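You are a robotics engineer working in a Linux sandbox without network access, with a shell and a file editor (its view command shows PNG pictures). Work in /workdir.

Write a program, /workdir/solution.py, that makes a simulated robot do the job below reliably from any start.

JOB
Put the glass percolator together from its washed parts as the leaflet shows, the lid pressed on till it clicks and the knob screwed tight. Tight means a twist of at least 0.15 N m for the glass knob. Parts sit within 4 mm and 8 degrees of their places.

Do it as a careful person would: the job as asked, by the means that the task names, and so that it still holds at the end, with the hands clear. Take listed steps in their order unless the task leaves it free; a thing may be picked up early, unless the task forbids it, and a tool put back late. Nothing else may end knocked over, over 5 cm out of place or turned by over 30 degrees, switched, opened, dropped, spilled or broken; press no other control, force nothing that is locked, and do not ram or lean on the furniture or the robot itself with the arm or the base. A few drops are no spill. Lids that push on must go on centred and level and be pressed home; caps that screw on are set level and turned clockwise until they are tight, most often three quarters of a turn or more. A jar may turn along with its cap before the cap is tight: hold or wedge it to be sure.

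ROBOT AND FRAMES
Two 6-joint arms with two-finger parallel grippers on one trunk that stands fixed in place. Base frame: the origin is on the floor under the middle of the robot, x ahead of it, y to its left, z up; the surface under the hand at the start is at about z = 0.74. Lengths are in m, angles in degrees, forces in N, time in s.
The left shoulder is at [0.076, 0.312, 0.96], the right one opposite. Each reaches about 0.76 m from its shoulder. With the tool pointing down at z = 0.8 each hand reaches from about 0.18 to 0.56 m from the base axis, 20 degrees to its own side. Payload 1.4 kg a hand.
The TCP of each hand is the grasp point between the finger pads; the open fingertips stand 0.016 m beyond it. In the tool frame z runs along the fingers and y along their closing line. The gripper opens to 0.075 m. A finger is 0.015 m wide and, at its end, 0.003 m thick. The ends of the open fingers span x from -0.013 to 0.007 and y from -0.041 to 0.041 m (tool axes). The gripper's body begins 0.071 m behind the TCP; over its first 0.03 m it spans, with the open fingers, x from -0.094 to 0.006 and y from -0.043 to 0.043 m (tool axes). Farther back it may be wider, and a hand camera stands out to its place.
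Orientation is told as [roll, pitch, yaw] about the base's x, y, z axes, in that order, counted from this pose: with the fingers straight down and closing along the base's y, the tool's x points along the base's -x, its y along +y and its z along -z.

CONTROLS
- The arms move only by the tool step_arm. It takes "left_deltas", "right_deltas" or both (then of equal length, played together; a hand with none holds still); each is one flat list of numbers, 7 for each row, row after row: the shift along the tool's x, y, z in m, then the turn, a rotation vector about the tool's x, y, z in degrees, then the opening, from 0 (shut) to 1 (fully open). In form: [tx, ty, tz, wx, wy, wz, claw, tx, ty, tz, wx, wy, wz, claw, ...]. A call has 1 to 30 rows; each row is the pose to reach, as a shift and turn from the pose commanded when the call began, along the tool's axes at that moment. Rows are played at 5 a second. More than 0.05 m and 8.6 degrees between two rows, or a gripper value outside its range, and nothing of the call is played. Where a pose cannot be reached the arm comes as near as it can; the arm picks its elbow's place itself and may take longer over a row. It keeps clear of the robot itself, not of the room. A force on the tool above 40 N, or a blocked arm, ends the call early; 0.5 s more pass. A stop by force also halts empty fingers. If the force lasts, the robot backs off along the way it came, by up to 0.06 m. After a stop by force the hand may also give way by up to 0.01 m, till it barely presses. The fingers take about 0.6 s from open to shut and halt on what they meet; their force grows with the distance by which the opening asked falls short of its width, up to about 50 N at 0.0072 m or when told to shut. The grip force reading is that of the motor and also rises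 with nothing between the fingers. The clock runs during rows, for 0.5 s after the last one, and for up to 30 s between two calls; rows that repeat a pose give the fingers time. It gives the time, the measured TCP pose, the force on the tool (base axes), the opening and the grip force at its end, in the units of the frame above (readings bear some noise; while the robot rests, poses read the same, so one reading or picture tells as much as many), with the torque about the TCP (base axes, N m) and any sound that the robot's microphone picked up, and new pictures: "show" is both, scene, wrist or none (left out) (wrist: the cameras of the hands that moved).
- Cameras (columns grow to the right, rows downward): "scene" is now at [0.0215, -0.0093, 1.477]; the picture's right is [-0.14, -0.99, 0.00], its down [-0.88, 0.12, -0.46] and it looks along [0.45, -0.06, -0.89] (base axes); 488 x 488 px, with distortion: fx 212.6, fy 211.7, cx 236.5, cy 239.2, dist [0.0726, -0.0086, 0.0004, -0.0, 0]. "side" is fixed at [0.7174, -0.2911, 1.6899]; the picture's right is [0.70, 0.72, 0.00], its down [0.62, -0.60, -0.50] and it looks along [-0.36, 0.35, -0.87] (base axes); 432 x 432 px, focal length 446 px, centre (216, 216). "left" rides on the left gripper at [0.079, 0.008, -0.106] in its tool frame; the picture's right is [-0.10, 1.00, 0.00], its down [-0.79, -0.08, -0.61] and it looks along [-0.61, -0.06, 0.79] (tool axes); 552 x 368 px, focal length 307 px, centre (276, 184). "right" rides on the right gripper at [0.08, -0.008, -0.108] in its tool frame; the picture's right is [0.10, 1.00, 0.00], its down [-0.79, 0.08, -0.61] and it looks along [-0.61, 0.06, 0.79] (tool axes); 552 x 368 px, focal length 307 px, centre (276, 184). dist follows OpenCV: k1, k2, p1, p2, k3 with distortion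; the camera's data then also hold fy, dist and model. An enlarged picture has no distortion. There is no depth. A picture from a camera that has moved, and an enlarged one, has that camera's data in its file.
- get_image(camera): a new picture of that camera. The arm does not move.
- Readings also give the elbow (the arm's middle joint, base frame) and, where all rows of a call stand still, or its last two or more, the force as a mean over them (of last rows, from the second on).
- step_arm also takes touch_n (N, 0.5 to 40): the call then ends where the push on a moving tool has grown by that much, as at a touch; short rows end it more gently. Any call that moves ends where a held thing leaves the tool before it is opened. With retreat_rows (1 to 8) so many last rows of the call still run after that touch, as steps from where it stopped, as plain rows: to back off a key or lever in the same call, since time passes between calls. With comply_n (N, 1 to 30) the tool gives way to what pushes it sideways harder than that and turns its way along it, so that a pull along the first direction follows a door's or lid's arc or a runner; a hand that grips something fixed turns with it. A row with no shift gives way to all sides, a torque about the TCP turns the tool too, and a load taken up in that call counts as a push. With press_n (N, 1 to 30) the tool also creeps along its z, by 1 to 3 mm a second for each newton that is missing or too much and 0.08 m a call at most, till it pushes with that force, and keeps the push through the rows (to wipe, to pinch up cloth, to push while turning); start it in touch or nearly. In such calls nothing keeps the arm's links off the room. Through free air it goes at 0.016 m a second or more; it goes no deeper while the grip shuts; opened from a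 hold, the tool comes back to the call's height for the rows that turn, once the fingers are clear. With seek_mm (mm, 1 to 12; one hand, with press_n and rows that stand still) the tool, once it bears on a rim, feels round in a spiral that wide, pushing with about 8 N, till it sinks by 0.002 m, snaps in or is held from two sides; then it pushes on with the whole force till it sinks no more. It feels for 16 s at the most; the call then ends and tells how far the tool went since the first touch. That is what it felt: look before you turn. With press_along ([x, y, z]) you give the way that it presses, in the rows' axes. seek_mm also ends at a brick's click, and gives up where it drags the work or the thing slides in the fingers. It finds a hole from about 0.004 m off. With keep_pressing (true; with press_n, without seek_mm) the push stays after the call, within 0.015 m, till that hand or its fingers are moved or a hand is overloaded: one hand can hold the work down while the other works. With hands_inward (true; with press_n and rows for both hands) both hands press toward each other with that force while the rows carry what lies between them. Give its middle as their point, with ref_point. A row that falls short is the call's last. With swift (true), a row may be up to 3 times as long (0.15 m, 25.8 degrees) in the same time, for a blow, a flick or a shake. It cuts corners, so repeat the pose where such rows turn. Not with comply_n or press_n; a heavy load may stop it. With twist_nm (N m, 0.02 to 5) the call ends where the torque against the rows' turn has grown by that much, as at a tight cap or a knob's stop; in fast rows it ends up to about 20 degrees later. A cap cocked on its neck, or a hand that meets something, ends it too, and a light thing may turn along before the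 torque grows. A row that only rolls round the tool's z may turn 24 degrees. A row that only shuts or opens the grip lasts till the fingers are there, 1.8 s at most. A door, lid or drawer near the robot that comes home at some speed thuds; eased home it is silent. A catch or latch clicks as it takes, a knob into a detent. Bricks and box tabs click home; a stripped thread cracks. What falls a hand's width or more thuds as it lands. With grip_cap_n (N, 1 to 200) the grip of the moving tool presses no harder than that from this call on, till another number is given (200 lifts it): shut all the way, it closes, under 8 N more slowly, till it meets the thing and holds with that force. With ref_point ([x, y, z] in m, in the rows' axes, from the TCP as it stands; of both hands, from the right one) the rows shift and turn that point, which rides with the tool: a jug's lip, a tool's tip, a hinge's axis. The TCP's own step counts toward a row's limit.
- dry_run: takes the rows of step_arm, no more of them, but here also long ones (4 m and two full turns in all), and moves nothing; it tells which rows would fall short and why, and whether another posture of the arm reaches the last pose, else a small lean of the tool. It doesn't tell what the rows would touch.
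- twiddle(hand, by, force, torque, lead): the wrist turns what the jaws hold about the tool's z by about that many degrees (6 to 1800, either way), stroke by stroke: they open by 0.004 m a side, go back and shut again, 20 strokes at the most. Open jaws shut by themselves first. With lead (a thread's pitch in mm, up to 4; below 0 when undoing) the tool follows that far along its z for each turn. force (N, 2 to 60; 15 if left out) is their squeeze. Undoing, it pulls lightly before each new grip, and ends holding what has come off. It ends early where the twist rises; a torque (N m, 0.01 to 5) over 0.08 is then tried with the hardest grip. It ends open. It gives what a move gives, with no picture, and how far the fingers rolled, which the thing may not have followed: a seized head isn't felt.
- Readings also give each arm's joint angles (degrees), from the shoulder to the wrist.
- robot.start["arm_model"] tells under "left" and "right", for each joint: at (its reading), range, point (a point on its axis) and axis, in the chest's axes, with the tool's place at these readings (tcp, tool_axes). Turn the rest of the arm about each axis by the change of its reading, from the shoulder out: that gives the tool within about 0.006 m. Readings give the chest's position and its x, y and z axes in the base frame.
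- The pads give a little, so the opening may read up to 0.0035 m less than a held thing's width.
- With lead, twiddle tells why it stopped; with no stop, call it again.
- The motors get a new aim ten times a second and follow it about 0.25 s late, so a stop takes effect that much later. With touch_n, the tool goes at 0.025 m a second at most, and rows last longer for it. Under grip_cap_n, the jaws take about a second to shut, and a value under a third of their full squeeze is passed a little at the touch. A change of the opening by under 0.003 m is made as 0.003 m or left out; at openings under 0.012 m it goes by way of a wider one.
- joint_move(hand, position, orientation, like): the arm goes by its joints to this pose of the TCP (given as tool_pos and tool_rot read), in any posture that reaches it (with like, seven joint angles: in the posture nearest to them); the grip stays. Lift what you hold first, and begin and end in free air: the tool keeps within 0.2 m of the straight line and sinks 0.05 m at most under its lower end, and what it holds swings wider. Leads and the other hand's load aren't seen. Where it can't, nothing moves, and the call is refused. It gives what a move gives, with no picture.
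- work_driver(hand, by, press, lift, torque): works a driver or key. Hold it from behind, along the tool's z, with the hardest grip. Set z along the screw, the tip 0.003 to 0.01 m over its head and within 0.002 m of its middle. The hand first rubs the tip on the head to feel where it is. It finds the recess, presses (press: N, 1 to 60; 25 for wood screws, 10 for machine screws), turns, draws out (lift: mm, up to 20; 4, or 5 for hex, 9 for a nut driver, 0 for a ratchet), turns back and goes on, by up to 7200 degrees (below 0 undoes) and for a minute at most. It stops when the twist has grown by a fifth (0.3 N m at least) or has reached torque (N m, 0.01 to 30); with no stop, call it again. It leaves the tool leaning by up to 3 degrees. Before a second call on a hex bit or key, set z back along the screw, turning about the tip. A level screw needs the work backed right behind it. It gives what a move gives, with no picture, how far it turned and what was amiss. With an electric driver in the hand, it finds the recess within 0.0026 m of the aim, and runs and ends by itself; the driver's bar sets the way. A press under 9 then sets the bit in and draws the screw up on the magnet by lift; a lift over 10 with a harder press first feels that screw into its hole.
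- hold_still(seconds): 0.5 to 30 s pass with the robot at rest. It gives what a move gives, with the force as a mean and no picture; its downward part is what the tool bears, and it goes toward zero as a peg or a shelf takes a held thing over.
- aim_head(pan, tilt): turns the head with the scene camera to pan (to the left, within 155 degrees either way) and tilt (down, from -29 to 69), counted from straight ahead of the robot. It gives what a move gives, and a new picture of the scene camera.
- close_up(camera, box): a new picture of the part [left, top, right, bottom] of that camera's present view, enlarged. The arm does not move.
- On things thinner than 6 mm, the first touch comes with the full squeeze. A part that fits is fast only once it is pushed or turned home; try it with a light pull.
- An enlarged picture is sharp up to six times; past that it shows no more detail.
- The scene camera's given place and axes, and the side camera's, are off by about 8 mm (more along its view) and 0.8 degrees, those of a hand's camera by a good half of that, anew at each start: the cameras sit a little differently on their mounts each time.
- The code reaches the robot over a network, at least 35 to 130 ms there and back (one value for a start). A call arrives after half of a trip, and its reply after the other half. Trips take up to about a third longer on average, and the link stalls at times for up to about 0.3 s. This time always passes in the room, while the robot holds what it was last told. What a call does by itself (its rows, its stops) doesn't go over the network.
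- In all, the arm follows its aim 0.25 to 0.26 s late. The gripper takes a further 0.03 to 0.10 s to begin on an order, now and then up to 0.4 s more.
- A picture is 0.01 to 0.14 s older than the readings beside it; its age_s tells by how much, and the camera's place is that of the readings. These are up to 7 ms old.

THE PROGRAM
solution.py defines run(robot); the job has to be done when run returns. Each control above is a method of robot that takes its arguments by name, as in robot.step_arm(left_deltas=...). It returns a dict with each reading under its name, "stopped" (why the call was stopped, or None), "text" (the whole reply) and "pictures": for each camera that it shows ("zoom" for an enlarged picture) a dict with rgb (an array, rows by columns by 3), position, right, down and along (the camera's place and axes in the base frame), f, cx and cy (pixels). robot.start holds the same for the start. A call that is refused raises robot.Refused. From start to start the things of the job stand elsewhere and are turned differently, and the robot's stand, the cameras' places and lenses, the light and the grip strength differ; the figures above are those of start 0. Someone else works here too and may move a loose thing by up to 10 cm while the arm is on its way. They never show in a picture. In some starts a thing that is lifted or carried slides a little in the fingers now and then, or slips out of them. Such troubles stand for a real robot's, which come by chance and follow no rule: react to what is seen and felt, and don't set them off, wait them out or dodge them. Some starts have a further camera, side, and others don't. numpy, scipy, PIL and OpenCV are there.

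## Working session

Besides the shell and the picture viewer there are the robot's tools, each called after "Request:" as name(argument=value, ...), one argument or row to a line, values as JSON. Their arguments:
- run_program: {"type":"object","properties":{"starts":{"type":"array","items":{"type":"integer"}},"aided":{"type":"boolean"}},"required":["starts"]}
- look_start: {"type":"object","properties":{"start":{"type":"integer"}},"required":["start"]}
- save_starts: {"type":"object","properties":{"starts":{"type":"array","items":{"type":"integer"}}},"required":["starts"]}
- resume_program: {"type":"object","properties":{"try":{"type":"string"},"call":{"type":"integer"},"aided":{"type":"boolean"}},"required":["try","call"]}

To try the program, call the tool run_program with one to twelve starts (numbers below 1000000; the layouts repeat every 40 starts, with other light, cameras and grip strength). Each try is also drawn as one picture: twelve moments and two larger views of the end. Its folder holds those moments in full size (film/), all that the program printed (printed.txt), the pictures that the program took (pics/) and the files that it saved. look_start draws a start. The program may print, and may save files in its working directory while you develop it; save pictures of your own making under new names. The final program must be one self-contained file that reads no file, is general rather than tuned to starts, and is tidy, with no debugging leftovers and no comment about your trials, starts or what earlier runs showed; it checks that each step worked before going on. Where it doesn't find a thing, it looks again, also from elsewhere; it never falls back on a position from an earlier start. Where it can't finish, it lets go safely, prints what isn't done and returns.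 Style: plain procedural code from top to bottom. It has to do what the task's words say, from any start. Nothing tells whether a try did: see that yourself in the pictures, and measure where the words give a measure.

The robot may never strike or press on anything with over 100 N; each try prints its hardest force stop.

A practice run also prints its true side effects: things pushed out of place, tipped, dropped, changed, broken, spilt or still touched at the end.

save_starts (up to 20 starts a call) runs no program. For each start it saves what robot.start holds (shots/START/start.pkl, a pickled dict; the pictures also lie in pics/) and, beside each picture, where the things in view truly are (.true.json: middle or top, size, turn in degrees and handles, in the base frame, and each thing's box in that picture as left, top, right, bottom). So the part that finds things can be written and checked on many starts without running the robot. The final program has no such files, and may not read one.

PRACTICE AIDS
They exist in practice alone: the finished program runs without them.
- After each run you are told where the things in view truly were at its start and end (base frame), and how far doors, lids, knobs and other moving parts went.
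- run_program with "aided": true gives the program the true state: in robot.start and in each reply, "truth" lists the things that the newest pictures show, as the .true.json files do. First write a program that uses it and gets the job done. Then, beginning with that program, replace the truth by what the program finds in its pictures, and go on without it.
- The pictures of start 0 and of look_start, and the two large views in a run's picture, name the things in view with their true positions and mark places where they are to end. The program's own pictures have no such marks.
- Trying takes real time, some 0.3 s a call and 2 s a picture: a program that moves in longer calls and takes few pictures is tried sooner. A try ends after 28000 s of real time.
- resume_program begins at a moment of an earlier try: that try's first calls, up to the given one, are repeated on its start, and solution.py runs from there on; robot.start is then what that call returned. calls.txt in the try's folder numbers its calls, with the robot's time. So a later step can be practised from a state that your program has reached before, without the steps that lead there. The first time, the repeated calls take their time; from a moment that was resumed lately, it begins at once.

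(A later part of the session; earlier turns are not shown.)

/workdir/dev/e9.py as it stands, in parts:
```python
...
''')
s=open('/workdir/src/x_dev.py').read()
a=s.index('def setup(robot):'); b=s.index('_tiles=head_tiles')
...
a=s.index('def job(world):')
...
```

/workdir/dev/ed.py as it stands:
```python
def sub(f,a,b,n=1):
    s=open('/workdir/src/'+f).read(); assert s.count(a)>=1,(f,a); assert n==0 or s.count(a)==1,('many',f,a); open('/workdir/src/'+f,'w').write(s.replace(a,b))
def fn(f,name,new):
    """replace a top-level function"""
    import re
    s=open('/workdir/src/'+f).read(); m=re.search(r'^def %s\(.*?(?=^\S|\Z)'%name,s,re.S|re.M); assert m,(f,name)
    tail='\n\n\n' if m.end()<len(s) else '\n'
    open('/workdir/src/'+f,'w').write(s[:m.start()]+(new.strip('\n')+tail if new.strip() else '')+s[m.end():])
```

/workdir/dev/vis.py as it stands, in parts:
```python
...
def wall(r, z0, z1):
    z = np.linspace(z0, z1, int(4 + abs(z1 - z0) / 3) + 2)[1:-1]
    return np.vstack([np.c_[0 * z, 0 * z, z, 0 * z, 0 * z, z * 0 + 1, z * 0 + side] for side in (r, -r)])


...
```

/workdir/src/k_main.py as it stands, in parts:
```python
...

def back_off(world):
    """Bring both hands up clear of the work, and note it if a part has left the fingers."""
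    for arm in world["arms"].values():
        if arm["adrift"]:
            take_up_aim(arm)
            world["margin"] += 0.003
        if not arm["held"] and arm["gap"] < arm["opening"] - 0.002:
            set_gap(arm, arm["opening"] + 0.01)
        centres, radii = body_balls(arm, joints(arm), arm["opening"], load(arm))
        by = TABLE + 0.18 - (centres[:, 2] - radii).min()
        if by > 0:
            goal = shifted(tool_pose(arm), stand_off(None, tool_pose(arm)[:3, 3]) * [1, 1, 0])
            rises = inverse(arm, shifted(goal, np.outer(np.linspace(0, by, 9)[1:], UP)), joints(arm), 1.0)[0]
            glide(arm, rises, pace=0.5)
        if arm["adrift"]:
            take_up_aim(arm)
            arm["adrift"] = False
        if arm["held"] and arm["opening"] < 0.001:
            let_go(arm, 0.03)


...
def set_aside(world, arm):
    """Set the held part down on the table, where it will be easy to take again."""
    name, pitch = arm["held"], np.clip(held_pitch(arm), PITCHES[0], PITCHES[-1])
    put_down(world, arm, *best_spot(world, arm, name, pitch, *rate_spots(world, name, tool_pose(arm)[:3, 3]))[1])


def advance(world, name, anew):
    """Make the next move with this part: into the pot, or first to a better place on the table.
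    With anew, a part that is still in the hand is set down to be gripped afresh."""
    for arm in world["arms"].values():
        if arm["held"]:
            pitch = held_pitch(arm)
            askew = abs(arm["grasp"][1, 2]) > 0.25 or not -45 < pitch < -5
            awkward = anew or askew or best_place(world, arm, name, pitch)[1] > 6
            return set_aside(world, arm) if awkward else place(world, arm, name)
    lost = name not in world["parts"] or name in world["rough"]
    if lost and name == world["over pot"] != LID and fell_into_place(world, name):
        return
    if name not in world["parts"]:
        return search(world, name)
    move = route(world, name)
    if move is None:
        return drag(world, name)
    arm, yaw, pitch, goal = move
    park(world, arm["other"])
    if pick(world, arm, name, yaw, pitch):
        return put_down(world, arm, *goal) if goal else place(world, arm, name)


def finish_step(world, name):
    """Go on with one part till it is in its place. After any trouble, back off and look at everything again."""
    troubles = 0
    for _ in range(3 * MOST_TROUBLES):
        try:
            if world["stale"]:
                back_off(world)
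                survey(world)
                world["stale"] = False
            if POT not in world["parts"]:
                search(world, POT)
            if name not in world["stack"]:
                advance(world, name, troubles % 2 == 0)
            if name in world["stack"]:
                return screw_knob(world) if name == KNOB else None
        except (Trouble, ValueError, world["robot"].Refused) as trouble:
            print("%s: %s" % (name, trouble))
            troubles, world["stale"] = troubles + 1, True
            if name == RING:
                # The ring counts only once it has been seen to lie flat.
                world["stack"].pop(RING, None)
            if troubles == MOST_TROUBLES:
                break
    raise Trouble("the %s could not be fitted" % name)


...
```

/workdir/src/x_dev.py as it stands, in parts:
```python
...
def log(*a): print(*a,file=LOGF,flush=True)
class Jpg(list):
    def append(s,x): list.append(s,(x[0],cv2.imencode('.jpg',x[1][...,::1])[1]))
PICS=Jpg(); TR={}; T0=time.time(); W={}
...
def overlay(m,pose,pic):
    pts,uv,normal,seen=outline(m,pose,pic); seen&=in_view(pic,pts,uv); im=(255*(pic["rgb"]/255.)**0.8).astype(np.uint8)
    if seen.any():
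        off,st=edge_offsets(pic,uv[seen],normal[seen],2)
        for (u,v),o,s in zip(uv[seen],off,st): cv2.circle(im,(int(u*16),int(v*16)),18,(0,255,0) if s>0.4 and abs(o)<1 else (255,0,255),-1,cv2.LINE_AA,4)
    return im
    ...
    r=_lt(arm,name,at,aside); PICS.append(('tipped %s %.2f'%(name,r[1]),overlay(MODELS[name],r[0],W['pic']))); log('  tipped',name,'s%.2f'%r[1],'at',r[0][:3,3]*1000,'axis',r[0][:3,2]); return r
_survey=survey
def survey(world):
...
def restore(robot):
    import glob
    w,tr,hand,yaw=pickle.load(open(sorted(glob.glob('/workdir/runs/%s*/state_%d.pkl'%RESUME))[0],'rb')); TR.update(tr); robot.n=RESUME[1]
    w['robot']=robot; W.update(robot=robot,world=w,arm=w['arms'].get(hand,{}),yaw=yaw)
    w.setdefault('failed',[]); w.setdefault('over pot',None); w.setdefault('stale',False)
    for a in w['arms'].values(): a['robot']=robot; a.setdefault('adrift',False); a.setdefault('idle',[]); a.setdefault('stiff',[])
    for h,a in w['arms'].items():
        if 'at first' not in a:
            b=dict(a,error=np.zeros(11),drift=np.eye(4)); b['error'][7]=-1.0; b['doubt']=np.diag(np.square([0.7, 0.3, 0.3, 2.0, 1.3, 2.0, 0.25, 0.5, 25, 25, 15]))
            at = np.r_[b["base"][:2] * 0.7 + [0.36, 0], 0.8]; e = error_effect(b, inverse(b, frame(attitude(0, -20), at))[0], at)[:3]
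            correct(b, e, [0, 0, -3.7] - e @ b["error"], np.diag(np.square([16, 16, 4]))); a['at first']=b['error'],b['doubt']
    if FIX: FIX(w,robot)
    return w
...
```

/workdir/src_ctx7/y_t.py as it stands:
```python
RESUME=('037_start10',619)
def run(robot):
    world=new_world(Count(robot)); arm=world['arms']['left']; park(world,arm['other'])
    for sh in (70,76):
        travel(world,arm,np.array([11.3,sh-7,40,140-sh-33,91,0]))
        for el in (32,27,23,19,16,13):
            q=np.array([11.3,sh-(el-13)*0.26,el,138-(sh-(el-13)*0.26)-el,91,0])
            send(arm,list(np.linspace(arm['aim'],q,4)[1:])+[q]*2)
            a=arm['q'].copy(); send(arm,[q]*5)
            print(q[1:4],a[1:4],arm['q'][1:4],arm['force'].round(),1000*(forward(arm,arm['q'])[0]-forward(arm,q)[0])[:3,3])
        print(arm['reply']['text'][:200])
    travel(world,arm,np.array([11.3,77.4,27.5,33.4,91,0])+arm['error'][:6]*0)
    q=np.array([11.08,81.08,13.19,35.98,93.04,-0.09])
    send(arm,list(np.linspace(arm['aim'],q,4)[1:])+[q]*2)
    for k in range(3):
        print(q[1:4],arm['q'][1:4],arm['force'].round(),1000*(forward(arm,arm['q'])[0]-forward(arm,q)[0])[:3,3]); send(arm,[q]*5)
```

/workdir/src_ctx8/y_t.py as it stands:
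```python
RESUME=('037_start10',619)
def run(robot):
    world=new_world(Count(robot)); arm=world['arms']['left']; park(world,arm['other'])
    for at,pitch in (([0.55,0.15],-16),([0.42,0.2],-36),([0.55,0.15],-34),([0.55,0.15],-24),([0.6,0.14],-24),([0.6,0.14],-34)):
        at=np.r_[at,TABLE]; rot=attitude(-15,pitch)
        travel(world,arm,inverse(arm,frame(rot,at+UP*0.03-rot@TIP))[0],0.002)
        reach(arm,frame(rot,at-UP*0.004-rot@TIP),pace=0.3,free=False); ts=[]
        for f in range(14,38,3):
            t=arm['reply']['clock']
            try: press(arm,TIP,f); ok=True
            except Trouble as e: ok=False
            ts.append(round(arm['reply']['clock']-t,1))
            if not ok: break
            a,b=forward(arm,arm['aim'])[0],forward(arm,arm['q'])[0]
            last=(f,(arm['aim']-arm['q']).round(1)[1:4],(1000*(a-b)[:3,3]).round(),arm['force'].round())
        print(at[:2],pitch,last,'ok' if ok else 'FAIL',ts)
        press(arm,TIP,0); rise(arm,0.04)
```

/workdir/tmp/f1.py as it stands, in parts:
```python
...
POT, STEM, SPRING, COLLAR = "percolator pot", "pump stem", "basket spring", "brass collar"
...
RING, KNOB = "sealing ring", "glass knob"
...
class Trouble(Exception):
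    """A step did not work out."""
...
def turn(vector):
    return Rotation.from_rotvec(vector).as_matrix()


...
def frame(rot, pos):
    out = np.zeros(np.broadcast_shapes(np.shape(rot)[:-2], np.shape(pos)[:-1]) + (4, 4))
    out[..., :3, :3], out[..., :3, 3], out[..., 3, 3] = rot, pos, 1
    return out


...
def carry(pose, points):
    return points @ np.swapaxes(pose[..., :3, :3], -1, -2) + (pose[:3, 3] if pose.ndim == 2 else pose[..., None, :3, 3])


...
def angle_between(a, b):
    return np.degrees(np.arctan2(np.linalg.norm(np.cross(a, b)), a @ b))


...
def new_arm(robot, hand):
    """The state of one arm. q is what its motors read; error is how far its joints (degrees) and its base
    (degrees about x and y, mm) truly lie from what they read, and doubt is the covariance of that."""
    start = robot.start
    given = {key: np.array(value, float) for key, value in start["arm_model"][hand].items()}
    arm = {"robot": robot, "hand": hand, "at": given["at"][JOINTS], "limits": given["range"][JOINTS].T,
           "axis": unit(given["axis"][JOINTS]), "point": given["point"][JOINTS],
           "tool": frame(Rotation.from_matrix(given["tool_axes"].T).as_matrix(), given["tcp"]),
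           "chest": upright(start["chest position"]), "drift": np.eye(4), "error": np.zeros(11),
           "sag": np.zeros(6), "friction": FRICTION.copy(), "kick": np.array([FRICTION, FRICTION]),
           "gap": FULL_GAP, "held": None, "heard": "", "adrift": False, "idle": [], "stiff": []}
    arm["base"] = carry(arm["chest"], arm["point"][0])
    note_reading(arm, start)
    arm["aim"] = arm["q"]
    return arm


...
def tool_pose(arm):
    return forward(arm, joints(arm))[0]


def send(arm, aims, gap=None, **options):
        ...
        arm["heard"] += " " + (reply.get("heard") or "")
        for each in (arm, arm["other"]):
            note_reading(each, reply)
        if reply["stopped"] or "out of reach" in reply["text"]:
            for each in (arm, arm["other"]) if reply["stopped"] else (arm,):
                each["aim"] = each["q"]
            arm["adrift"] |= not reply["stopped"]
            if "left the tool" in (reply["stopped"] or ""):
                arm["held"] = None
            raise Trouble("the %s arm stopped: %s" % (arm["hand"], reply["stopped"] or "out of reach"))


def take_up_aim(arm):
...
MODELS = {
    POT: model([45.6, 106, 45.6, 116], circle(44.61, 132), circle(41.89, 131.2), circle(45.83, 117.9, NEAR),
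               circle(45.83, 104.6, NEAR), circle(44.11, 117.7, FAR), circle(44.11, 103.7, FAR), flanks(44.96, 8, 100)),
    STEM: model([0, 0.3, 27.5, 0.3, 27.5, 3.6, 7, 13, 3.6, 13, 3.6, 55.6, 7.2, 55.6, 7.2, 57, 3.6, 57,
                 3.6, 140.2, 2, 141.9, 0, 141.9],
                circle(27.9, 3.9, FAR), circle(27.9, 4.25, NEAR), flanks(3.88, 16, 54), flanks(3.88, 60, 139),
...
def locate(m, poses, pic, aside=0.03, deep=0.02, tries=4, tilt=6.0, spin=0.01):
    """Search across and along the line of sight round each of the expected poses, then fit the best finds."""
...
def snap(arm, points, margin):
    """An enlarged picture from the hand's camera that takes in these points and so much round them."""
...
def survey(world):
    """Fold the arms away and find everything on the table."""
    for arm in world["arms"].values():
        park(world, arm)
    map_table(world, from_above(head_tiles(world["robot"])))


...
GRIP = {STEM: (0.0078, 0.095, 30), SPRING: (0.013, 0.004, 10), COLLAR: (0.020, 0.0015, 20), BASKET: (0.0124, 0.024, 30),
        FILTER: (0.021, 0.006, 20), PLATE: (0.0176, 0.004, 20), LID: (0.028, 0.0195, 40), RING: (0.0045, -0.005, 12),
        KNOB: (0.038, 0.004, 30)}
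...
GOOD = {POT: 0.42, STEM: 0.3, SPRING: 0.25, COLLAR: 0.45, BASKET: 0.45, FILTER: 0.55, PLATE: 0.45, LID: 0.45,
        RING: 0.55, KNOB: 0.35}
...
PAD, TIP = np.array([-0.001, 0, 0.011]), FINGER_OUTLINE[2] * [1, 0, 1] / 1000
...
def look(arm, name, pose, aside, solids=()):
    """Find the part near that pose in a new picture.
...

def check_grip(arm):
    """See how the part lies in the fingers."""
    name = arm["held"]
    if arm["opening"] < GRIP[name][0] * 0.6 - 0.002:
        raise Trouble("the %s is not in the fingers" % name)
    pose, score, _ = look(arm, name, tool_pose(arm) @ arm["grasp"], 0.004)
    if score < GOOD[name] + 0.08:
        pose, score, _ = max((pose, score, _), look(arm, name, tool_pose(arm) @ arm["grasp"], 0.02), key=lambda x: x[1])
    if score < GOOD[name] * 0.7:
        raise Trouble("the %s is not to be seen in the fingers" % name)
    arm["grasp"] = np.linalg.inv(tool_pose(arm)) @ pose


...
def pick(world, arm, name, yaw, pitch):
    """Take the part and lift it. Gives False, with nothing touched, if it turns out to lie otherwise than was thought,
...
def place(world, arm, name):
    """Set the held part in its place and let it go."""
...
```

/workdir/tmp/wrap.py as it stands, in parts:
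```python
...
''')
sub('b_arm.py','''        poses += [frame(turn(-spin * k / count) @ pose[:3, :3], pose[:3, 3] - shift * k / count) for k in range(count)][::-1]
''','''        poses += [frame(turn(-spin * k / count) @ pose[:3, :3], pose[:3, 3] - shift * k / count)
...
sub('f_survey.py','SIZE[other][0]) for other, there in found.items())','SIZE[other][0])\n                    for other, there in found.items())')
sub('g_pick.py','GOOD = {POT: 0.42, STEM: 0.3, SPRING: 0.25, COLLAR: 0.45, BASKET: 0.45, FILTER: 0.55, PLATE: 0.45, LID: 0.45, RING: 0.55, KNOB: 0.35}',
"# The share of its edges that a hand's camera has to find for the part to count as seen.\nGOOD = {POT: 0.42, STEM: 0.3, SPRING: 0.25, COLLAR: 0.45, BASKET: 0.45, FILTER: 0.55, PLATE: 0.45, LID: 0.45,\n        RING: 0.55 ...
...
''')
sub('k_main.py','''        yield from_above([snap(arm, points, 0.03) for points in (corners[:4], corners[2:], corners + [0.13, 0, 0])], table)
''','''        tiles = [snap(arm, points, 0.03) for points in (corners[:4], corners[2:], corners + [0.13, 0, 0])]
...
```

View /workdir/tmp/a.png

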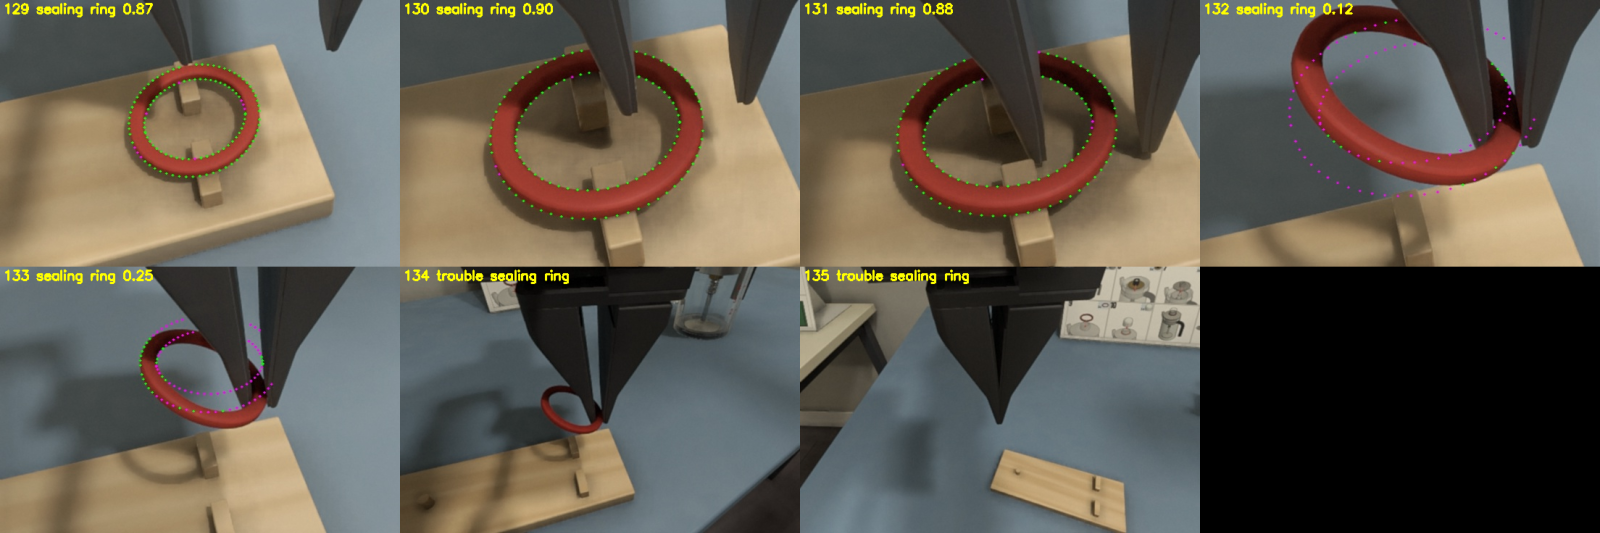

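```bash
cd /workdir; python3 - <<'E'
import sys; sys.path.insert(0,'dev')
from ed import *
fn('g_pick.py','check_grip','''def look_swung(arm, name):
    """Find the held part where it has swung round in the fingers. The ring can also roll round its own wall."""
    m, angles = MODELS[name], np.radians(np.arange(-60, 61, 12))
    rots = turn([[roll, pitch, 0] for roll in (angles if name == RING else [0]) for pitch in angles])
    poses = tool_pose(arm) @ frame(rots, PAD - rots @ PAD) @ arm["grasp"]
    pic = snap(arm, carry(poses, m["at"][::20]).reshape(-1, 3), 0.005)
    return locate(m, poses, pic, 0.008, 0, 12, tilt=12, spin=20 if name == SPRING else 0.01)


def see_grip(arm):
    """See how the part lies in the fingers. Gives whether that is still about as it was gripped."""
    name, before = arm["held"], tool_pose(arm) @ arm["grasp"]
    if arm["opening"] < GRIP[name][0] * 0.6 - 0.002:
        raise Trouble("the %s is not in the fingers" % name)
    found = look(arm, name, before, 0.004)
    if found[1] < GOOD[name] + 0.08:
        found = max(found, look(arm, name, before, 0.02), key=lambda x: x[1])
    if found[1] < GOOD[name] * 0.7:
        found = look_swung(arm, name)
        if found[1] < GOOD[name]:
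            return False
    arm["grasp"] = np.linalg.inv(tool_pose(arm)) @ found[0]
    return angle_between(found[0][:3, 2], before[:3, 2]) < 18


def check_grip(arm):
    arm["slipped"] = not see_grip(arm)
    if arm["slipped"]:
        raise Trouble("the %s has slipped in the fingers" % arm["held"])
''')
sub('g_pick.py','''    check_grip(arm)
    world["failed"] = []
    return True
''','''    arm["slipped"] = not see_grip(arm)
    world["failed"] = world["failed"][-1:] if arm["slipped"] else []
    return True
''')
sub('g_pick.py','''    arm["held"] = None


def put_down''','''    arm["held"], arm["slipped"] = None, False


def put_down''')
sub('b_arm.py','"held": None, "heard"','"held": None, "slipped": False, "heard"')
sub('k_main.py','''    if pick(world, arm, name, yaw, pitch):
        return put_down(world, arm, *goal) if goal else place(world, arm, name)
''','''    if not pick(world, arm, name, yaw, pitch):
        return
    if goal:
        return put_down(world, arm, *goal)
    return set_aside(world, arm) if arm["slipped"] else place(world, arm, name)


def recover(world):
    """Back off and look at everything again. A part that has slipped in the fingers is first set down, before it falls."""
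    back_off(world)
    for arm in world["arms"].values():
        slipped, arm["slipped"] = arm["slipped"], False
        if slipped and arm["held"]:
            set_aside(world, arm)
    survey(world)
    world["stale"] = False
''')
sub('k_main.py','''                back_off(world)
                survey(world)
                world["stale"] = False
''','''                recover(world)
''')
sub('k_main.py',' After any trouble, back off and look at everything again.',' After any trouble, begin with a fresh look.')
sub('k_main.py','A part that has slipped in the fingers is first set down, before it falls.','A part that has slipped is first set down, before it falls.')
sub('x_dev.py',"a.setdefault('adrift',False);","a.setdefault('adrift',False); a.setdefault('slipped',False);")
sub('x_dev.py','_survey=survey','''_ls=look_swung
def look_swung(arm,name):
    r=_ls(arm,name); PICS.append(('swung %s %.2f'%(name,r[1]),overlay(MODELS[name],r[0],W['pic']))); log('  swung',name,'s%.2f'%r[1],'axis',r[0][:3,2]); return r
_survey=survey''')
E
python3 dev/final.py tmp/f1.py; awk 'length>120 && !/^ *note\(/ {print FILENAME":"FNR": "$0}' src/[a-w]_*.py; echo "RESUME=('059_start86',362); UPTO=8" > src/y_t.py; dev/b.sh x_dev.py y_t.py; grep -h "picked ring" runs/05[0589]_*/log.txt | awk '{print $7,$8,$9,$10,$11,$12, $(NF-13), $(NF-12),$(NF-11),$(NF-10)}' | head -60
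```

```text
unused top ['run']
2372 lines; over 130: 0 over 120: 0
] open=5.6 pitch=-33.62 roll=-1.99 true-pot [-36.16 z 70 tilt 2
open=5.0 pitch=-20.21 roll=-2.44 true-pot [-35.78 108.38] z 64 tilt 3
open=5.3 pitch=-4.59 roll=-19.93 true-pot [-195.61 426.86] z 56 tilt 24
16.16] open=3.1 pitch=-21.8 roll=-0.17 true-pot [-90.61 377.86] z 45 tilt
open=5.2 pitch=-20.48 roll=-2.95 true-pot [-64.1 147.57] z 63 tilt 3
open=4.9 pitch=-21.14 roll=-2.36 true-pot [ -3.78 63 tilt 2 |
14.46] open=4.7 pitch=-23.63 roll=-4.86 true-pot [-92.78 z 46 tilt 5
open=5.1 pitch=-20.72 roll=-10.47 true-pot [-77.4 382.95] z 63 tilt 10
open=5.0 pitch=-22.14 roll=-0.83 true-pot [-90.33 212.77] z 70 tilt 1
open=5.4 pitch=-26.43 roll=-0.61 true-pot [ 17.26 z 69 tilt 2
open=5.0 pitch=-21.77 roll=-0.77 true-pot [-13.91 206.74] z 64 tilt 1
open=5.0 pitch=-21.69 roll=-3.79 true-pot [-162.33 266.23] 266.23] z 67 tilt
open=4.9 pitch=-16.32 roll=-1.35 true-pot [-103.17 217.61] z 63 tilt 12
17.55] open=3.8 pitch=-23.53 roll=-1.28 true-pot [-159.17 z 41 tilt 2
open=5.3 pitch=-24.09 roll=-4.08 true-pot [-111.05 174.37] 174.37] z 68 tilt
15.37] open=3.8 pitch=-22.99 roll=-4.13 true-pot [-144.8 -462.22] z 45 tilt
open=5.1 pitch=-21.15 roll=-2.27 true-pot [-145.36 -86.69] -86.69] z 67 tilt
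open=5.1 pitch=-20.91 roll=-1.87 true-pot [-44.4 260.05] 260.05] z 65 tilt
open=4.9 pitch=-22.55 roll=-2.13 true-pot [139.9 216.78] z 65 tilt 2
open=5.0 pitch=-21.32 roll=-1.0 true-pot [-70.8 180.78] z 66 tilt 2
open=4.7 pitch=-20.45 roll=-3.55 true-pot [ -8. z 63 tilt 4
] open=5.3 pitch=-27.0 roll=-5.14 true-pot [-104.04 203.09] z 66 tilt
open=5.3 pitch=-22.88 roll=-6.26 true-pot [-18.45 149.06] z 68 tilt 7
] open=5.1 pitch=-21.08 roll=-1.27 true-pot [-124.78 ] z 64 tilt
open=5.1 pitch=-16.61 roll=-1.0 true-pot [-75.18 165.23] z 67 tilt 1
open=4.9 pitch=-21.93 roll=1.56 true-pot [-105.92 146.89] 146.89] z 61 tilt
open=5.3 pitch=-12.0 roll=-10.1 true-pot [ -1.17 z 66 tilt 10
open=4.9 pitch=-22.42 roll=-2.32 true-pot [128.38 228.22] 228.22] z 67 tilt
] open=4.9 pitch=-24.31 roll=-3.43 true-pot [-51. 154.2] z 67 tilt
open=5.0 pitch=-19.49 roll=-4.44 true-pot [-48.94 161.45] z 61 tilt 5
12.53] open=5.1 pitch=-33.68 roll=-2.55 true-pot [-36.16 z 68 tilt 2
open=6.1 pitch=-24.95 roll=13.69 true-pot [-35.78 111.38] 111.38] z 60 tilt
```

```bash
cd /workdir; ls; ls runs | tail -5; cat src/y_t.py; cat dev/b.sh; cat dev/lg.sh
```

```text
dev
pics
runs
shots
solution.py
src
src_ctx10
src_ctx2
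src_ctx3
src_ctx4
src_ctx5
src_ctx6
src_ctx7
src_ctx8
src_ctx9
start0
tmp
059_start61
059_start64
059_start67
059_start82
059_start86
RESUME=('059_start86',362); UPTO=8
#!/bin/bash
cd /workdir; dev/build.sh $(cd src; ls [a-w]_*.py) "$@"
#!/bin/bash
grep -v "stacked\| line \|   look\|^survey\|STATE\|hand view\|twist\| err \|fitted" /workdir/runs/$1/log.txt | cut -c1-${2:-170}
```

```bash
cd /workdir; cat src/k_main.py; cat src/x_dev.py
```

```text
# ---------------------------------------------------------------- the job

MOST_TROUBLES = 8


def back_off(world):
    """Bring both hands up clear of the work, and note it if a part has left the fingers."""
    for arm in world["arms"].values():
        if arm["adrift"]:
            take_up_aim(arm)
            world["margin"] += 0.003
        if not arm["held"] and arm["gap"] < arm["opening"] - 0.002:
            set_gap(arm, arm["opening"] + 0.01)
        centres, radii = body_balls(arm, joints(arm), arm["opening"], load(arm))
        by = TABLE + 0.18 - (centres[:, 2] - radii).min()
        if by > 0:
            goal = shifted(tool_pose(arm), stand_off(None, tool_pose(arm)[:3, 3]) * [1, 1, 0])
            rises = inverse(arm, shifted(goal, np.outer(np.linspace(0, by, 9)[1:], UP)), joints(arm), 1.0)[0]
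            glide(arm, rises, pace=0.5)
        if arm["adrift"]:
            take_up_aim(arm)
            arm["adrift"] = False
        if arm["held"] and arm["opening"] < 0.001:
            let_go(arm, 0.03)


def search_areas(world):
    """The patches of the table to search, each with an arm and poses for it to look from. First come the places that
    the head camera cannot see: behind the pot, and along the robot's own body."""
    for arm in world["arms"].values() if POT in world["parts"] else ():
        middle = pot_axis(world) * [1.26, 1.26, 1]
        out = heading(middle - arm["base"])
        goals = [frame(turn(level(out - 90) * np.radians(lean)) @ attitude(out + yaw, 0),
                       middle + 0.22 * UP - lean / 220 * level(out) - 0.04 * level(out + yaw))
                 for lean in (0, 20, 35) for yaw in (0, 40, -40, 80, -80)]
        yield arm, goals, middle + 0.04 * level(np.array([180, 120, 240, 60, 300, 0]) + out)
    for x in (0.155, 0.38):
        for y in (0.16, 0.44, -0.16, -0.44):
            goals = [frame(attitude(0, pitch), [x + ahead, y, 0.94]) for pitch in (15, 0) for ahead in (0.07, 0.1)]
            corners = np.array([[x + dx, y + dy, TABLE] for dy in (-0.15, 0, 0.15) for dx in (0, 0.13)])
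            yield world["arms"]["left" if y > 0 else "right"], goals, corners


def hand_views(world):
    """Look at the table with the hands, patch by patch."""
    table = world["table"].copy()
    edge, last = np.rint((VIEW_HIGH[0] - np.array([0.26, 0.152])) * VIEW_SCALE).astype(int)
    table[edge:last] = table[edge]
    for arm, goals, corners in search_areas(world):
        gap = None if arm["held"] else 0.01
        try:
            view = vantage(world, arm, goals, corners, 0, gap or arm["opening"])
        except Trouble:
            continue
        park(world, arm["other"])
        travel(world, arm, view, gap)
        tiles = [snap(arm, points, 0.03) for points in (corners[:4], corners[2:], corners + [0.13, 0, 0])]
        yield from_above(tiles, table)


def fell_into_place(world, name):
    """Look whether a part that has left the fingers above the pot has ended up where it belongs."""
    costs = place_costs(world, name)
    arm = world["arms"][min(costs, key=lambda hand: costs[hand].min())]
    park(world, arm["other"])
    come_to_pot(world, arm, [frame(attitude(*viewpoint(world, arm, name)), pot_axis(world, 0.21))], 0.05)
    world["stack"][name] = upright(UP * PLACE[name][2])
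    if in_place(world, arm, name):
        world["parts"].pop(name, None)
        return True
    del world["stack"][name]
    if name in world["parts"]:
        world["over pot"] = None
    return False


def search(world, name):
    """Find a part that the head camera does not show: it may be hidden."""
    spots = []
    for pic in hand_views(world):
        if POT in world["parts"]:
            pic["table"] &= cv2.dilate(covered(pic, POT, world["parts"][POT]), disc(0.015)) == 0
        found, taken = find_parts(world, pic, loose_parts(world))
        if name in found:
            spots = [found[name]]
            break
        spots += [upright(at) for at in odd_spots(world, pic, taken, name)[:1]]
    if not spots:
        world["not at"] = []
        raise Trouble("the %s is nowhere to be seen" % name)
    world["parts"][name] = spots[0]
    world["rough"].add(name)


def set_aside(world, arm):
    """Set the held part down on the table, where it will be easy to take again."""
    name, pitch = arm["held"], np.clip(held_pitch(arm), PITCHES[0], PITCHES[-1])
    put_down(world, arm, *best_spot(world, arm, name, pitch, *rate_spots(world, name, tool_pose(arm)[:3, 3]))[1])


def advance(world, name, anew):
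    """Make the next move with this part: into the pot, or first to a better place on the table.
    With anew, a part that is still in the hand is set down to be gripped afresh."""
    for arm in world["arms"].values():
        if arm["held"]:
            pitch = held_pitch(arm)
            askew = abs(arm["grasp"][1, 2]) > 0.25 or not -45 < pitch < -5
            awkward = anew or askew or best_place(world, arm, name, pitch)[1] > 6
            return set_aside(world, arm) if awkward else place(world, arm, name)
    lost = name not in world["parts"] or name in world["rough"]
    if lost and name == world["over pot"] != LID and fell_into_place(world, name):
        return
    if name not in world["parts"]:
        return search(world, name)
    move = route(world, name)
    if move is None:
        return drag(world, name)
    arm, yaw, pitch, goal = move
    park(world, arm["other"])
    if not pick(world, arm, name, yaw, pitch):
        return
    if goal:
        return put_down(world, arm, *goal)
    return set_aside(world, arm) if arm["slipped"] else place(world, arm, name)


def recover(world):
    """Back off and look at everything again. A part that has slipped is first set down, before it falls."""
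    back_off(world)
    for arm in world["arms"].values():
        slipped, arm["slipped"] = arm["slipped"], False
        if slipped and arm["held"]:
            set_aside(world, arm)
    survey(world)
    world["stale"] = False


def finish_step(world, name):
    """Go on with one part till it is in its place. After any trouble, begin with a fresh look."""
    troubles = 0
    for _ in range(3 * MOST_TROUBLES):
        try:
            if world["stale"]:
                recover(world)
            if POT not in world["parts"]:
                search(world, POT)
            if name not in world["stack"]:
                advance(world, name, troubles % 2 == 0)
            if name in world["stack"]:
                return screw_knob(world) if name == KNOB else None
        except (Trouble, ValueError, world["robot"].Refused) as trouble:
            print("%s: %s" % (name, trouble))
            troubles, world["stale"] = troubles + 1, True
            if name == RING:
                # The ring counts only once it has been seen to lie flat.
                world["stack"].pop(RING, None)
            if troubles == MOST_TROUBLES:
                break
    raise Trouble("the %s could not be fitted" % name)


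def clear_hands(world):
    """Set down what is still held, and fold both arms away."""
    for _ in range(3):
        try:
            back_off(world)
            for arm in world["arms"].values():
                if arm["held"]:
                    set_aside(world, arm)
            for arm in world["arms"].values():
                park(world, arm)
            return
        except (Trouble, ValueError, world["robot"].Refused) as trouble:
            print("while clearing the hands: %s" % trouble)


def new_world(robot):
    """All that is known of the work. parts holds the poses of the pot and the loose parts, and stack those of the
    fitted parts in the pot's frame; rough names the parts whose place is only guessed."""
    arms = {hand: new_arm(robot, hand) for hand in HANDS}
    for hand, other in zip(HANDS, HANDS[::-1]):
        arms[hand]["other"] = arms[other]
    for arm in arms.values():
        ready_arm(arm)
    return {"robot": robot, "arms": arms, "parts": {}, "stack": {}, "rough": set(), "boxes": [], "board": None,
            "spots": np.zeros((0, 3)), "not at": [], "failed": [], "over pot": None, "margin": 0.016, "stale": True}


def run(robot):
    world, to_do = new_world(robot), list(ORDER)
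    try:
        for arm in world["arms"].values():
            find_mount(arm)
        while to_do:
            finish_step(world, to_do[0])
            print("fitted: the %s" % to_do.pop(0))
    except Trouble as trouble:
        print("giving up: %s" % trouble)
    clear_hands(world)
    print("not done: " + ", ".join(to_do) if to_do else "The percolator is put together.")


import pickle, time
LOGF=open('log.txt','w')
def log(*a): print(*a,file=LOGF,flush=True)
class Jpg(list):
    def append(s,x): list.append(s,(x[0],cv2.imencode('.jpg',x[1][...,::1])[1]))
PICS=Jpg(); TR={}; T0=time.time(); W={}
np.set_printoptions(precision=2,suppress=True,linewidth=200)
def truth(cam='scene'):
    r=W['robot'].get_image(camera=cam)
    for t in r.get('truth',[]):
        o=TR.get(t['name'])
        if o and t['name']!=W.get('name') and t['name'] not in W['world']['stack'] and np.linalg.norm(np.subtract(o['centre'],t['centre']))>0.004: log('  MOVED',W['robot'].n,t['name'],o['centre'],t['centre'],o['yaw'],t['yaw'],t['tilt'])
        TR[t['name']]=t
    return r
def tpose(n):
    t=TR[n]; c=np.array(t['centre']); c[2]=t['foot_top_z'][0]
    if n==POT: c-=0.0118*level(t['yaw'])
    return frame(turn(UP*np.radians(t['yaw'])),c)
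def note(what,name,**kw):
    s=' '.join('%s=%s'%(k,np.round(1.0*v,2)) for k,v in kw.items())
    if what not in('line','route','stroke') and (what!='twist' or kw['extra']>0.06 or kw['by']<13):
        arm=W['arm']; r=truth(arm['hand']); PICS.append((what+' '+name,r['pictures'][arm['hand']]['rgb']))
        if name in TR:
            t=TR[name]; s+=' true-pot %s z %.0f tilt %s'%(1000*(tpose(name)-tpose(POT))[:2,3],1000*(t['foot_top_z'][0]-TABLE),t['tilt'])
        if arm['held']:
            h=tool_pose(arm)@arm['grasp']; s+=' | bel %s'%(1000*(h-W['world']['parts'][POT])[:3,3])
        s+=' F %s'%arm['force'].round(0)
        if name==KNOB and KNOB in TR: s+=' yaws %s'%[TR[n]['yaw'] for n in (KNOB,LID,POT)]
        if what=='twist': PICS.pop()
    elif what=='twist': return
    log(' ',W['robot'].n,what,name.split()[1],s)
def overlay(m,pose,pic):
    pts,uv,normal,seen=outline(m,pose,pic); seen&=in_view(pic,pts,uv); im=(255*(pic["rgb"]/255.)**0.8).astype(np.uint8)
    if seen.any():
        off,st=edge_offsets(pic,uv[seen],normal[seen],2)
        for (u,v),o,s in zip(uv[seen],off,st): cv2.circle(im,(int(u*16),int(v*16)),18,(0,255,0) if s>0.4 and abs(o)<1 else (255,0,255),-1,cv2.LINE_AA,4)
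    return im
_snap=snap
def snap(arm,*a):
    W['pic']=_snap(arm,*a); return W['pic']
_look=look
def look(arm,name,pose,aside,solids=()):
    r=_look(arm,name,pose,aside,solids); PICS.append(('%s %.2f'%(name,r[1]),overlay(MODELS[name],r[0],W['pic'])))
    if VERB: log('   look',name,'s%.2f'%r[1],'d',1000*carry(r[0]-pose,MODELS[name]['at'].mean(0)),'tilt',np.degrees(r[0][:2,2]))
    return r
_ss=see_stacked
def see_stacked(world,arm,name,*a):
    s=_ss(world,arm,name,*a); p=world['stack'][name]; PICS.append(('in %s %.2f'%(name,s),overlay(MODELS[name],world['parts'][POT]@p,W['pic'])))
    if VERB: log('   stacked',name,'s%.2f'%s,'top',1000*world['parts'][POT][:3,:3]@carry(p,UP*SIZE[name][1]),'z %.1f'%(p[2,3]*1000),'tilt',np.degrees(p[:2,2]))
    return s
_nw=new_world
def new_world(robot):
    if RESUME: return restore(robot)
    W['robot']=robot; world=_nw(robot); W['world']=world; W['arm']=world['arms']['left']
    for t in robot.start.get('truth',[]): TR[t['name']]=t
    return world
_fm=find_mount
def find_mount(arm):
    if not RESUME: log('mount',round(_fm(arm),2))
_tiles=head_tiles
def head_tiles(robot):
    t=_tiles(robot); truth(); W['ns']=W.get('ns',0)+1
    pickle.dump(([{k:p[k] for k in ('rgb','camera','f','centre','free')} for p in t],dict(TR)),open('tiles.pkl' if W['ns']==1 and not RESUME else 'again%d.pkl'%W['ns'],'wb')); return t
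_fa=from_above
def from_above(tiles,table=None):
    p=_fa(tiles,table)
    if table is not None:
        W['nh']=W.get('nh',0)+1; pickle.dump(([{k:p[k] for k in ('rgb','camera','f','centre','free')} for p in tiles],dict(TR),table),open('hand%d.pkl'%W['nh'],'wb')); log('  hand view',W['robot'].n,p['camera'][:3,3])
    return p
_lt=look_tipped
def look_tipped(arm,name,at,aside):
    r=_lt(arm,name,at,aside); PICS.append(('tipped %s %.2f'%(name,r[1]),overlay(MODELS[name],r[0],W['pic']))); log('  tipped',name,'s%.2f'%r[1],'at',r[0][:3,3]*1000,'axis',r[0][:3,2]); return r
_ls=look_swung
def look_swung(arm,name):
    r=_ls(arm,name); PICS.append(('swung %s %.2f'%(name,r[1]),overlay(MODELS[name],r[0],W['pic']))); log('  swung',name,'s%.2f'%r[1],'axis',r[0][:3,2]); return r
_survey=survey
def survey(world):
    _survey(world); log('survey',{n.split()[1]:(1000*(p-tpose(n))[:3,3]).round().tolist() for n,p in world['parts'].items() if n in TR})
_travel=travel
def travel(world,arm,*a):
    if 'park' not in [f.name for f in __import__('traceback').extract_stack()]: W['arm']=arm
    _travel(world,arm,*a)
_pick=pick
def pick(world,arm,name,*a):
    r=_pick(world,arm,name,*a)
    if r: note('picked',name,grasp=arm['grasp'][:3,3]*1000,open=arm['opening']*1000,pitch=held_pitch(arm),roll=np.degrees(arm['grasp'][1,2]))
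    return r
_back=back_off
def back_off(world):
    if world['parts'] and world['stale']: note('trouble',W['name'])
    _back(world)
class Count:
    def __init__(s,r): s.r=r; s.n=0; s.start=r.start; s.Refused=r.Refused
    def __getattr__(s,k):
        f=getattr(s.r,k)
        def g(**kw):
            s.n+=1; out=f(**kw)
            if k!='close_up' and k!='get_image' and (out.get('stopped') or re.search('click|thud|crack|sound|hear|reach',out['text'])): log('  !!',s.n,out.get('stopped'),re.findall('.*(?:click|thud|crack|sound|hear|reach).*',out['text']))
            return out
        return g
import re, traceback
MOVES=open('moves.txt','w')
_send=send
def send(arm,aims,gap=None,**o):
    try: _send(arm,aims,gap,**o)
    finally:
        a=np.array(aims); st=[f.name for f in traceback.extract_stack()][-5:-1]
        MOVES.write('%d %s %s n%d aim %s q %s tcp %s F %s sag %s\n'%(W['robot'].n,arm['hand'][0],'>'.join(st),len(a),a[max(0,len(a)-2)],arm['q'],(1000*tool_pose(arm)[:3,3]).round(1),arm['force'].round(0),arm['sag'])); MOVES.flush()
def save(tag):
    w=W['world']; w['robot']=None
    for a in w['arms'].values(): a['robot']=None; a['reply']={k:v for k,v in a['reply'].items() if k!='pictures'}
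    pickle.dump((w,TR,W.get('arm',{}).get('hand'),W.get('yaw')),open('state_%d.pkl'%W['robot'].n,'wb')); log('STATE',W['robot'].n,tag)
    for a in w['arms'].values(): a['robot']=W['robot']
    w['robot']=W['robot']
def restore(robot):
    import glob
    w,tr,hand,yaw=pickle.load(open(sorted(glob.glob('/workdir/runs/%s*/state_%d.pkl'%RESUME))[0],'rb')); TR.update(tr); robot.n=RESUME[1]
    w['robot']=robot; W.update(robot=robot,world=w,arm=w['arms'].get(hand,{}),yaw=yaw)
    w.setdefault('failed',[]); w.setdefault('over pot',None); w.setdefault('stale',False)
    for a in w['arms'].values(): a['robot']=robot; a.setdefault('adrift',False); a.setdefault('slipped',False); a.setdefault('idle',[]); a.setdefault('stiff',[])
    for h,a in w['arms'].items():
        if 'at first' not in a:
            b=dict(a,error=np.zeros(11),drift=np.eye(4)); b['error'][7]=-1.0; b['doubt']=np.diag(np.square([0.7, 0.3, 0.3, 2.0, 1.3, 2.0, 0.25, 0.5, 25, 25, 15]))
            at = np.r_[b["base"][:2] * 0.7 + [0.36, 0], 0.8]; e = error_effect(b, inverse(b, frame(attitude(0, -20), at))[0], at)[:3]
            correct(b, e, [0, 0, -3.7] - e @ b["error"], np.diag(np.square([16, 16, 4]))); a['at first']=b['error'],b['doubt']
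    if FIX: FIX(w,robot)
    return w
_print=print
def print(*a,**k):
    if not str(a[0]).startswith('fitted'): _print(*a,**k)
    if not k: log('PRINT',W['robot'].n,*a)
_fs=finish_step
def finish_step(world,name):
    if name in world['stack'] and name!=KNOB: return
    if ORDER.index(name)>=UPTO: raise Trouble('upto')
    W['name']=name; save(name); _fs(world,name)
_run=run
def run(robot):
    try:
        _run(Count(robot)); truth(); print('END %.0fs'%(time.time()-T0),[(n.split()[1],round(1000*(TR[n]['foot_top_z'][0]-TABLE)),TR[n]['tilt']) for n in ORDER if n in TR])
    finally:
        for a in W['world']['arms'].values(): log(a['hand'],'err',a['error'],'kick',a['kick'].ravel())
        pickle.dump(list(PICS),open('pics.pkl','wb')); log('peak MB',__import__('resource').getrusage(0).ru_maxrss//1024)
UPTO=9; VERB=True; RESUME=None; FIX=None
```

Request:
resume_program(
  try="runs/059_start86",
  call=362,
  aided=true,
)

```text
start 86: the program ran to its end; ended at 608 s after 78 calls; force stops 0; side effects: none; picture: runs/060_start86/film.png
truly, at the start (base frame, m): percolator pot middle [0.453, -0.078, 0.806], turned -92.0 degrees; pump stem middle [0.518, 0.212, 0.811], turned 28.0 degrees; basket spring middle [0.415, 0.059, 0.749], turned 65.0 degrees; brass collar middle [0.338, 0.013, 0.744], turned 108.0 degrees; coffee basket middle [0.526, -0.306, 0.758], turned 104.0 degrees; mesh filter middle [0.346, -0.068, 0.75], turned 76.0 degrees; spreader plate middle [0.617, 0.183, 0.748], turned -94.0 degrees; sealing ring middle [0.319, 0.24, 0.762], turned -106.0 degrees; pot lid middle [0.384, -0.275, 0.756], turned -2.0 degrees; glass knob middle [0.547, -0.087, 0.754], turned 44.0 degrees; draining board middle [0.333, 0.288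, 0.75], turned -106.0 degrees
truly, at the end (base frame, m): percolator pot middle [0.453, -0.078, 0.806], turned -91.0 degrees; pump stem middle [0.452, -0.065, 0.815], turned 8.0 degrees; basket spring middle [0.452, -0.065, 0.811], turned 20.0 degrees; brass collar middle [0.452, -0.065, 0.824], turned 149.0 degrees; coffee basket middle [0.452, -0.065, 0.847], turned 136.0 degrees; mesh filter middle [0.452, -0.065, 0.841], turned -6.0 degrees; spreader plate middle [0.453, -0.065, 0.872], turned -125.0 degrees; sealing ring middle [0.454, -0.065, 0.885], turned -136.0 degrees; pot lid middle [0.453, -0.065, 0.881], turned 23.0 degrees; glass knob middle [0.547, -0.087, 0.754], turned 44.0 degrees; draining board middle [0.333, 0.288, 0.75], turned -106.0 degrees
giving up: upto
not done: glass knob
END 396s [('stem', 4, 0), ('spring', 62, 0), ('collar', 80, 0), ('basket', 89, 0), ('filter', 91, 0), ('plate', 125, 0), ('lid', 125, 0), ('ring', 143, 0), ('knob', 0, 0)]
```

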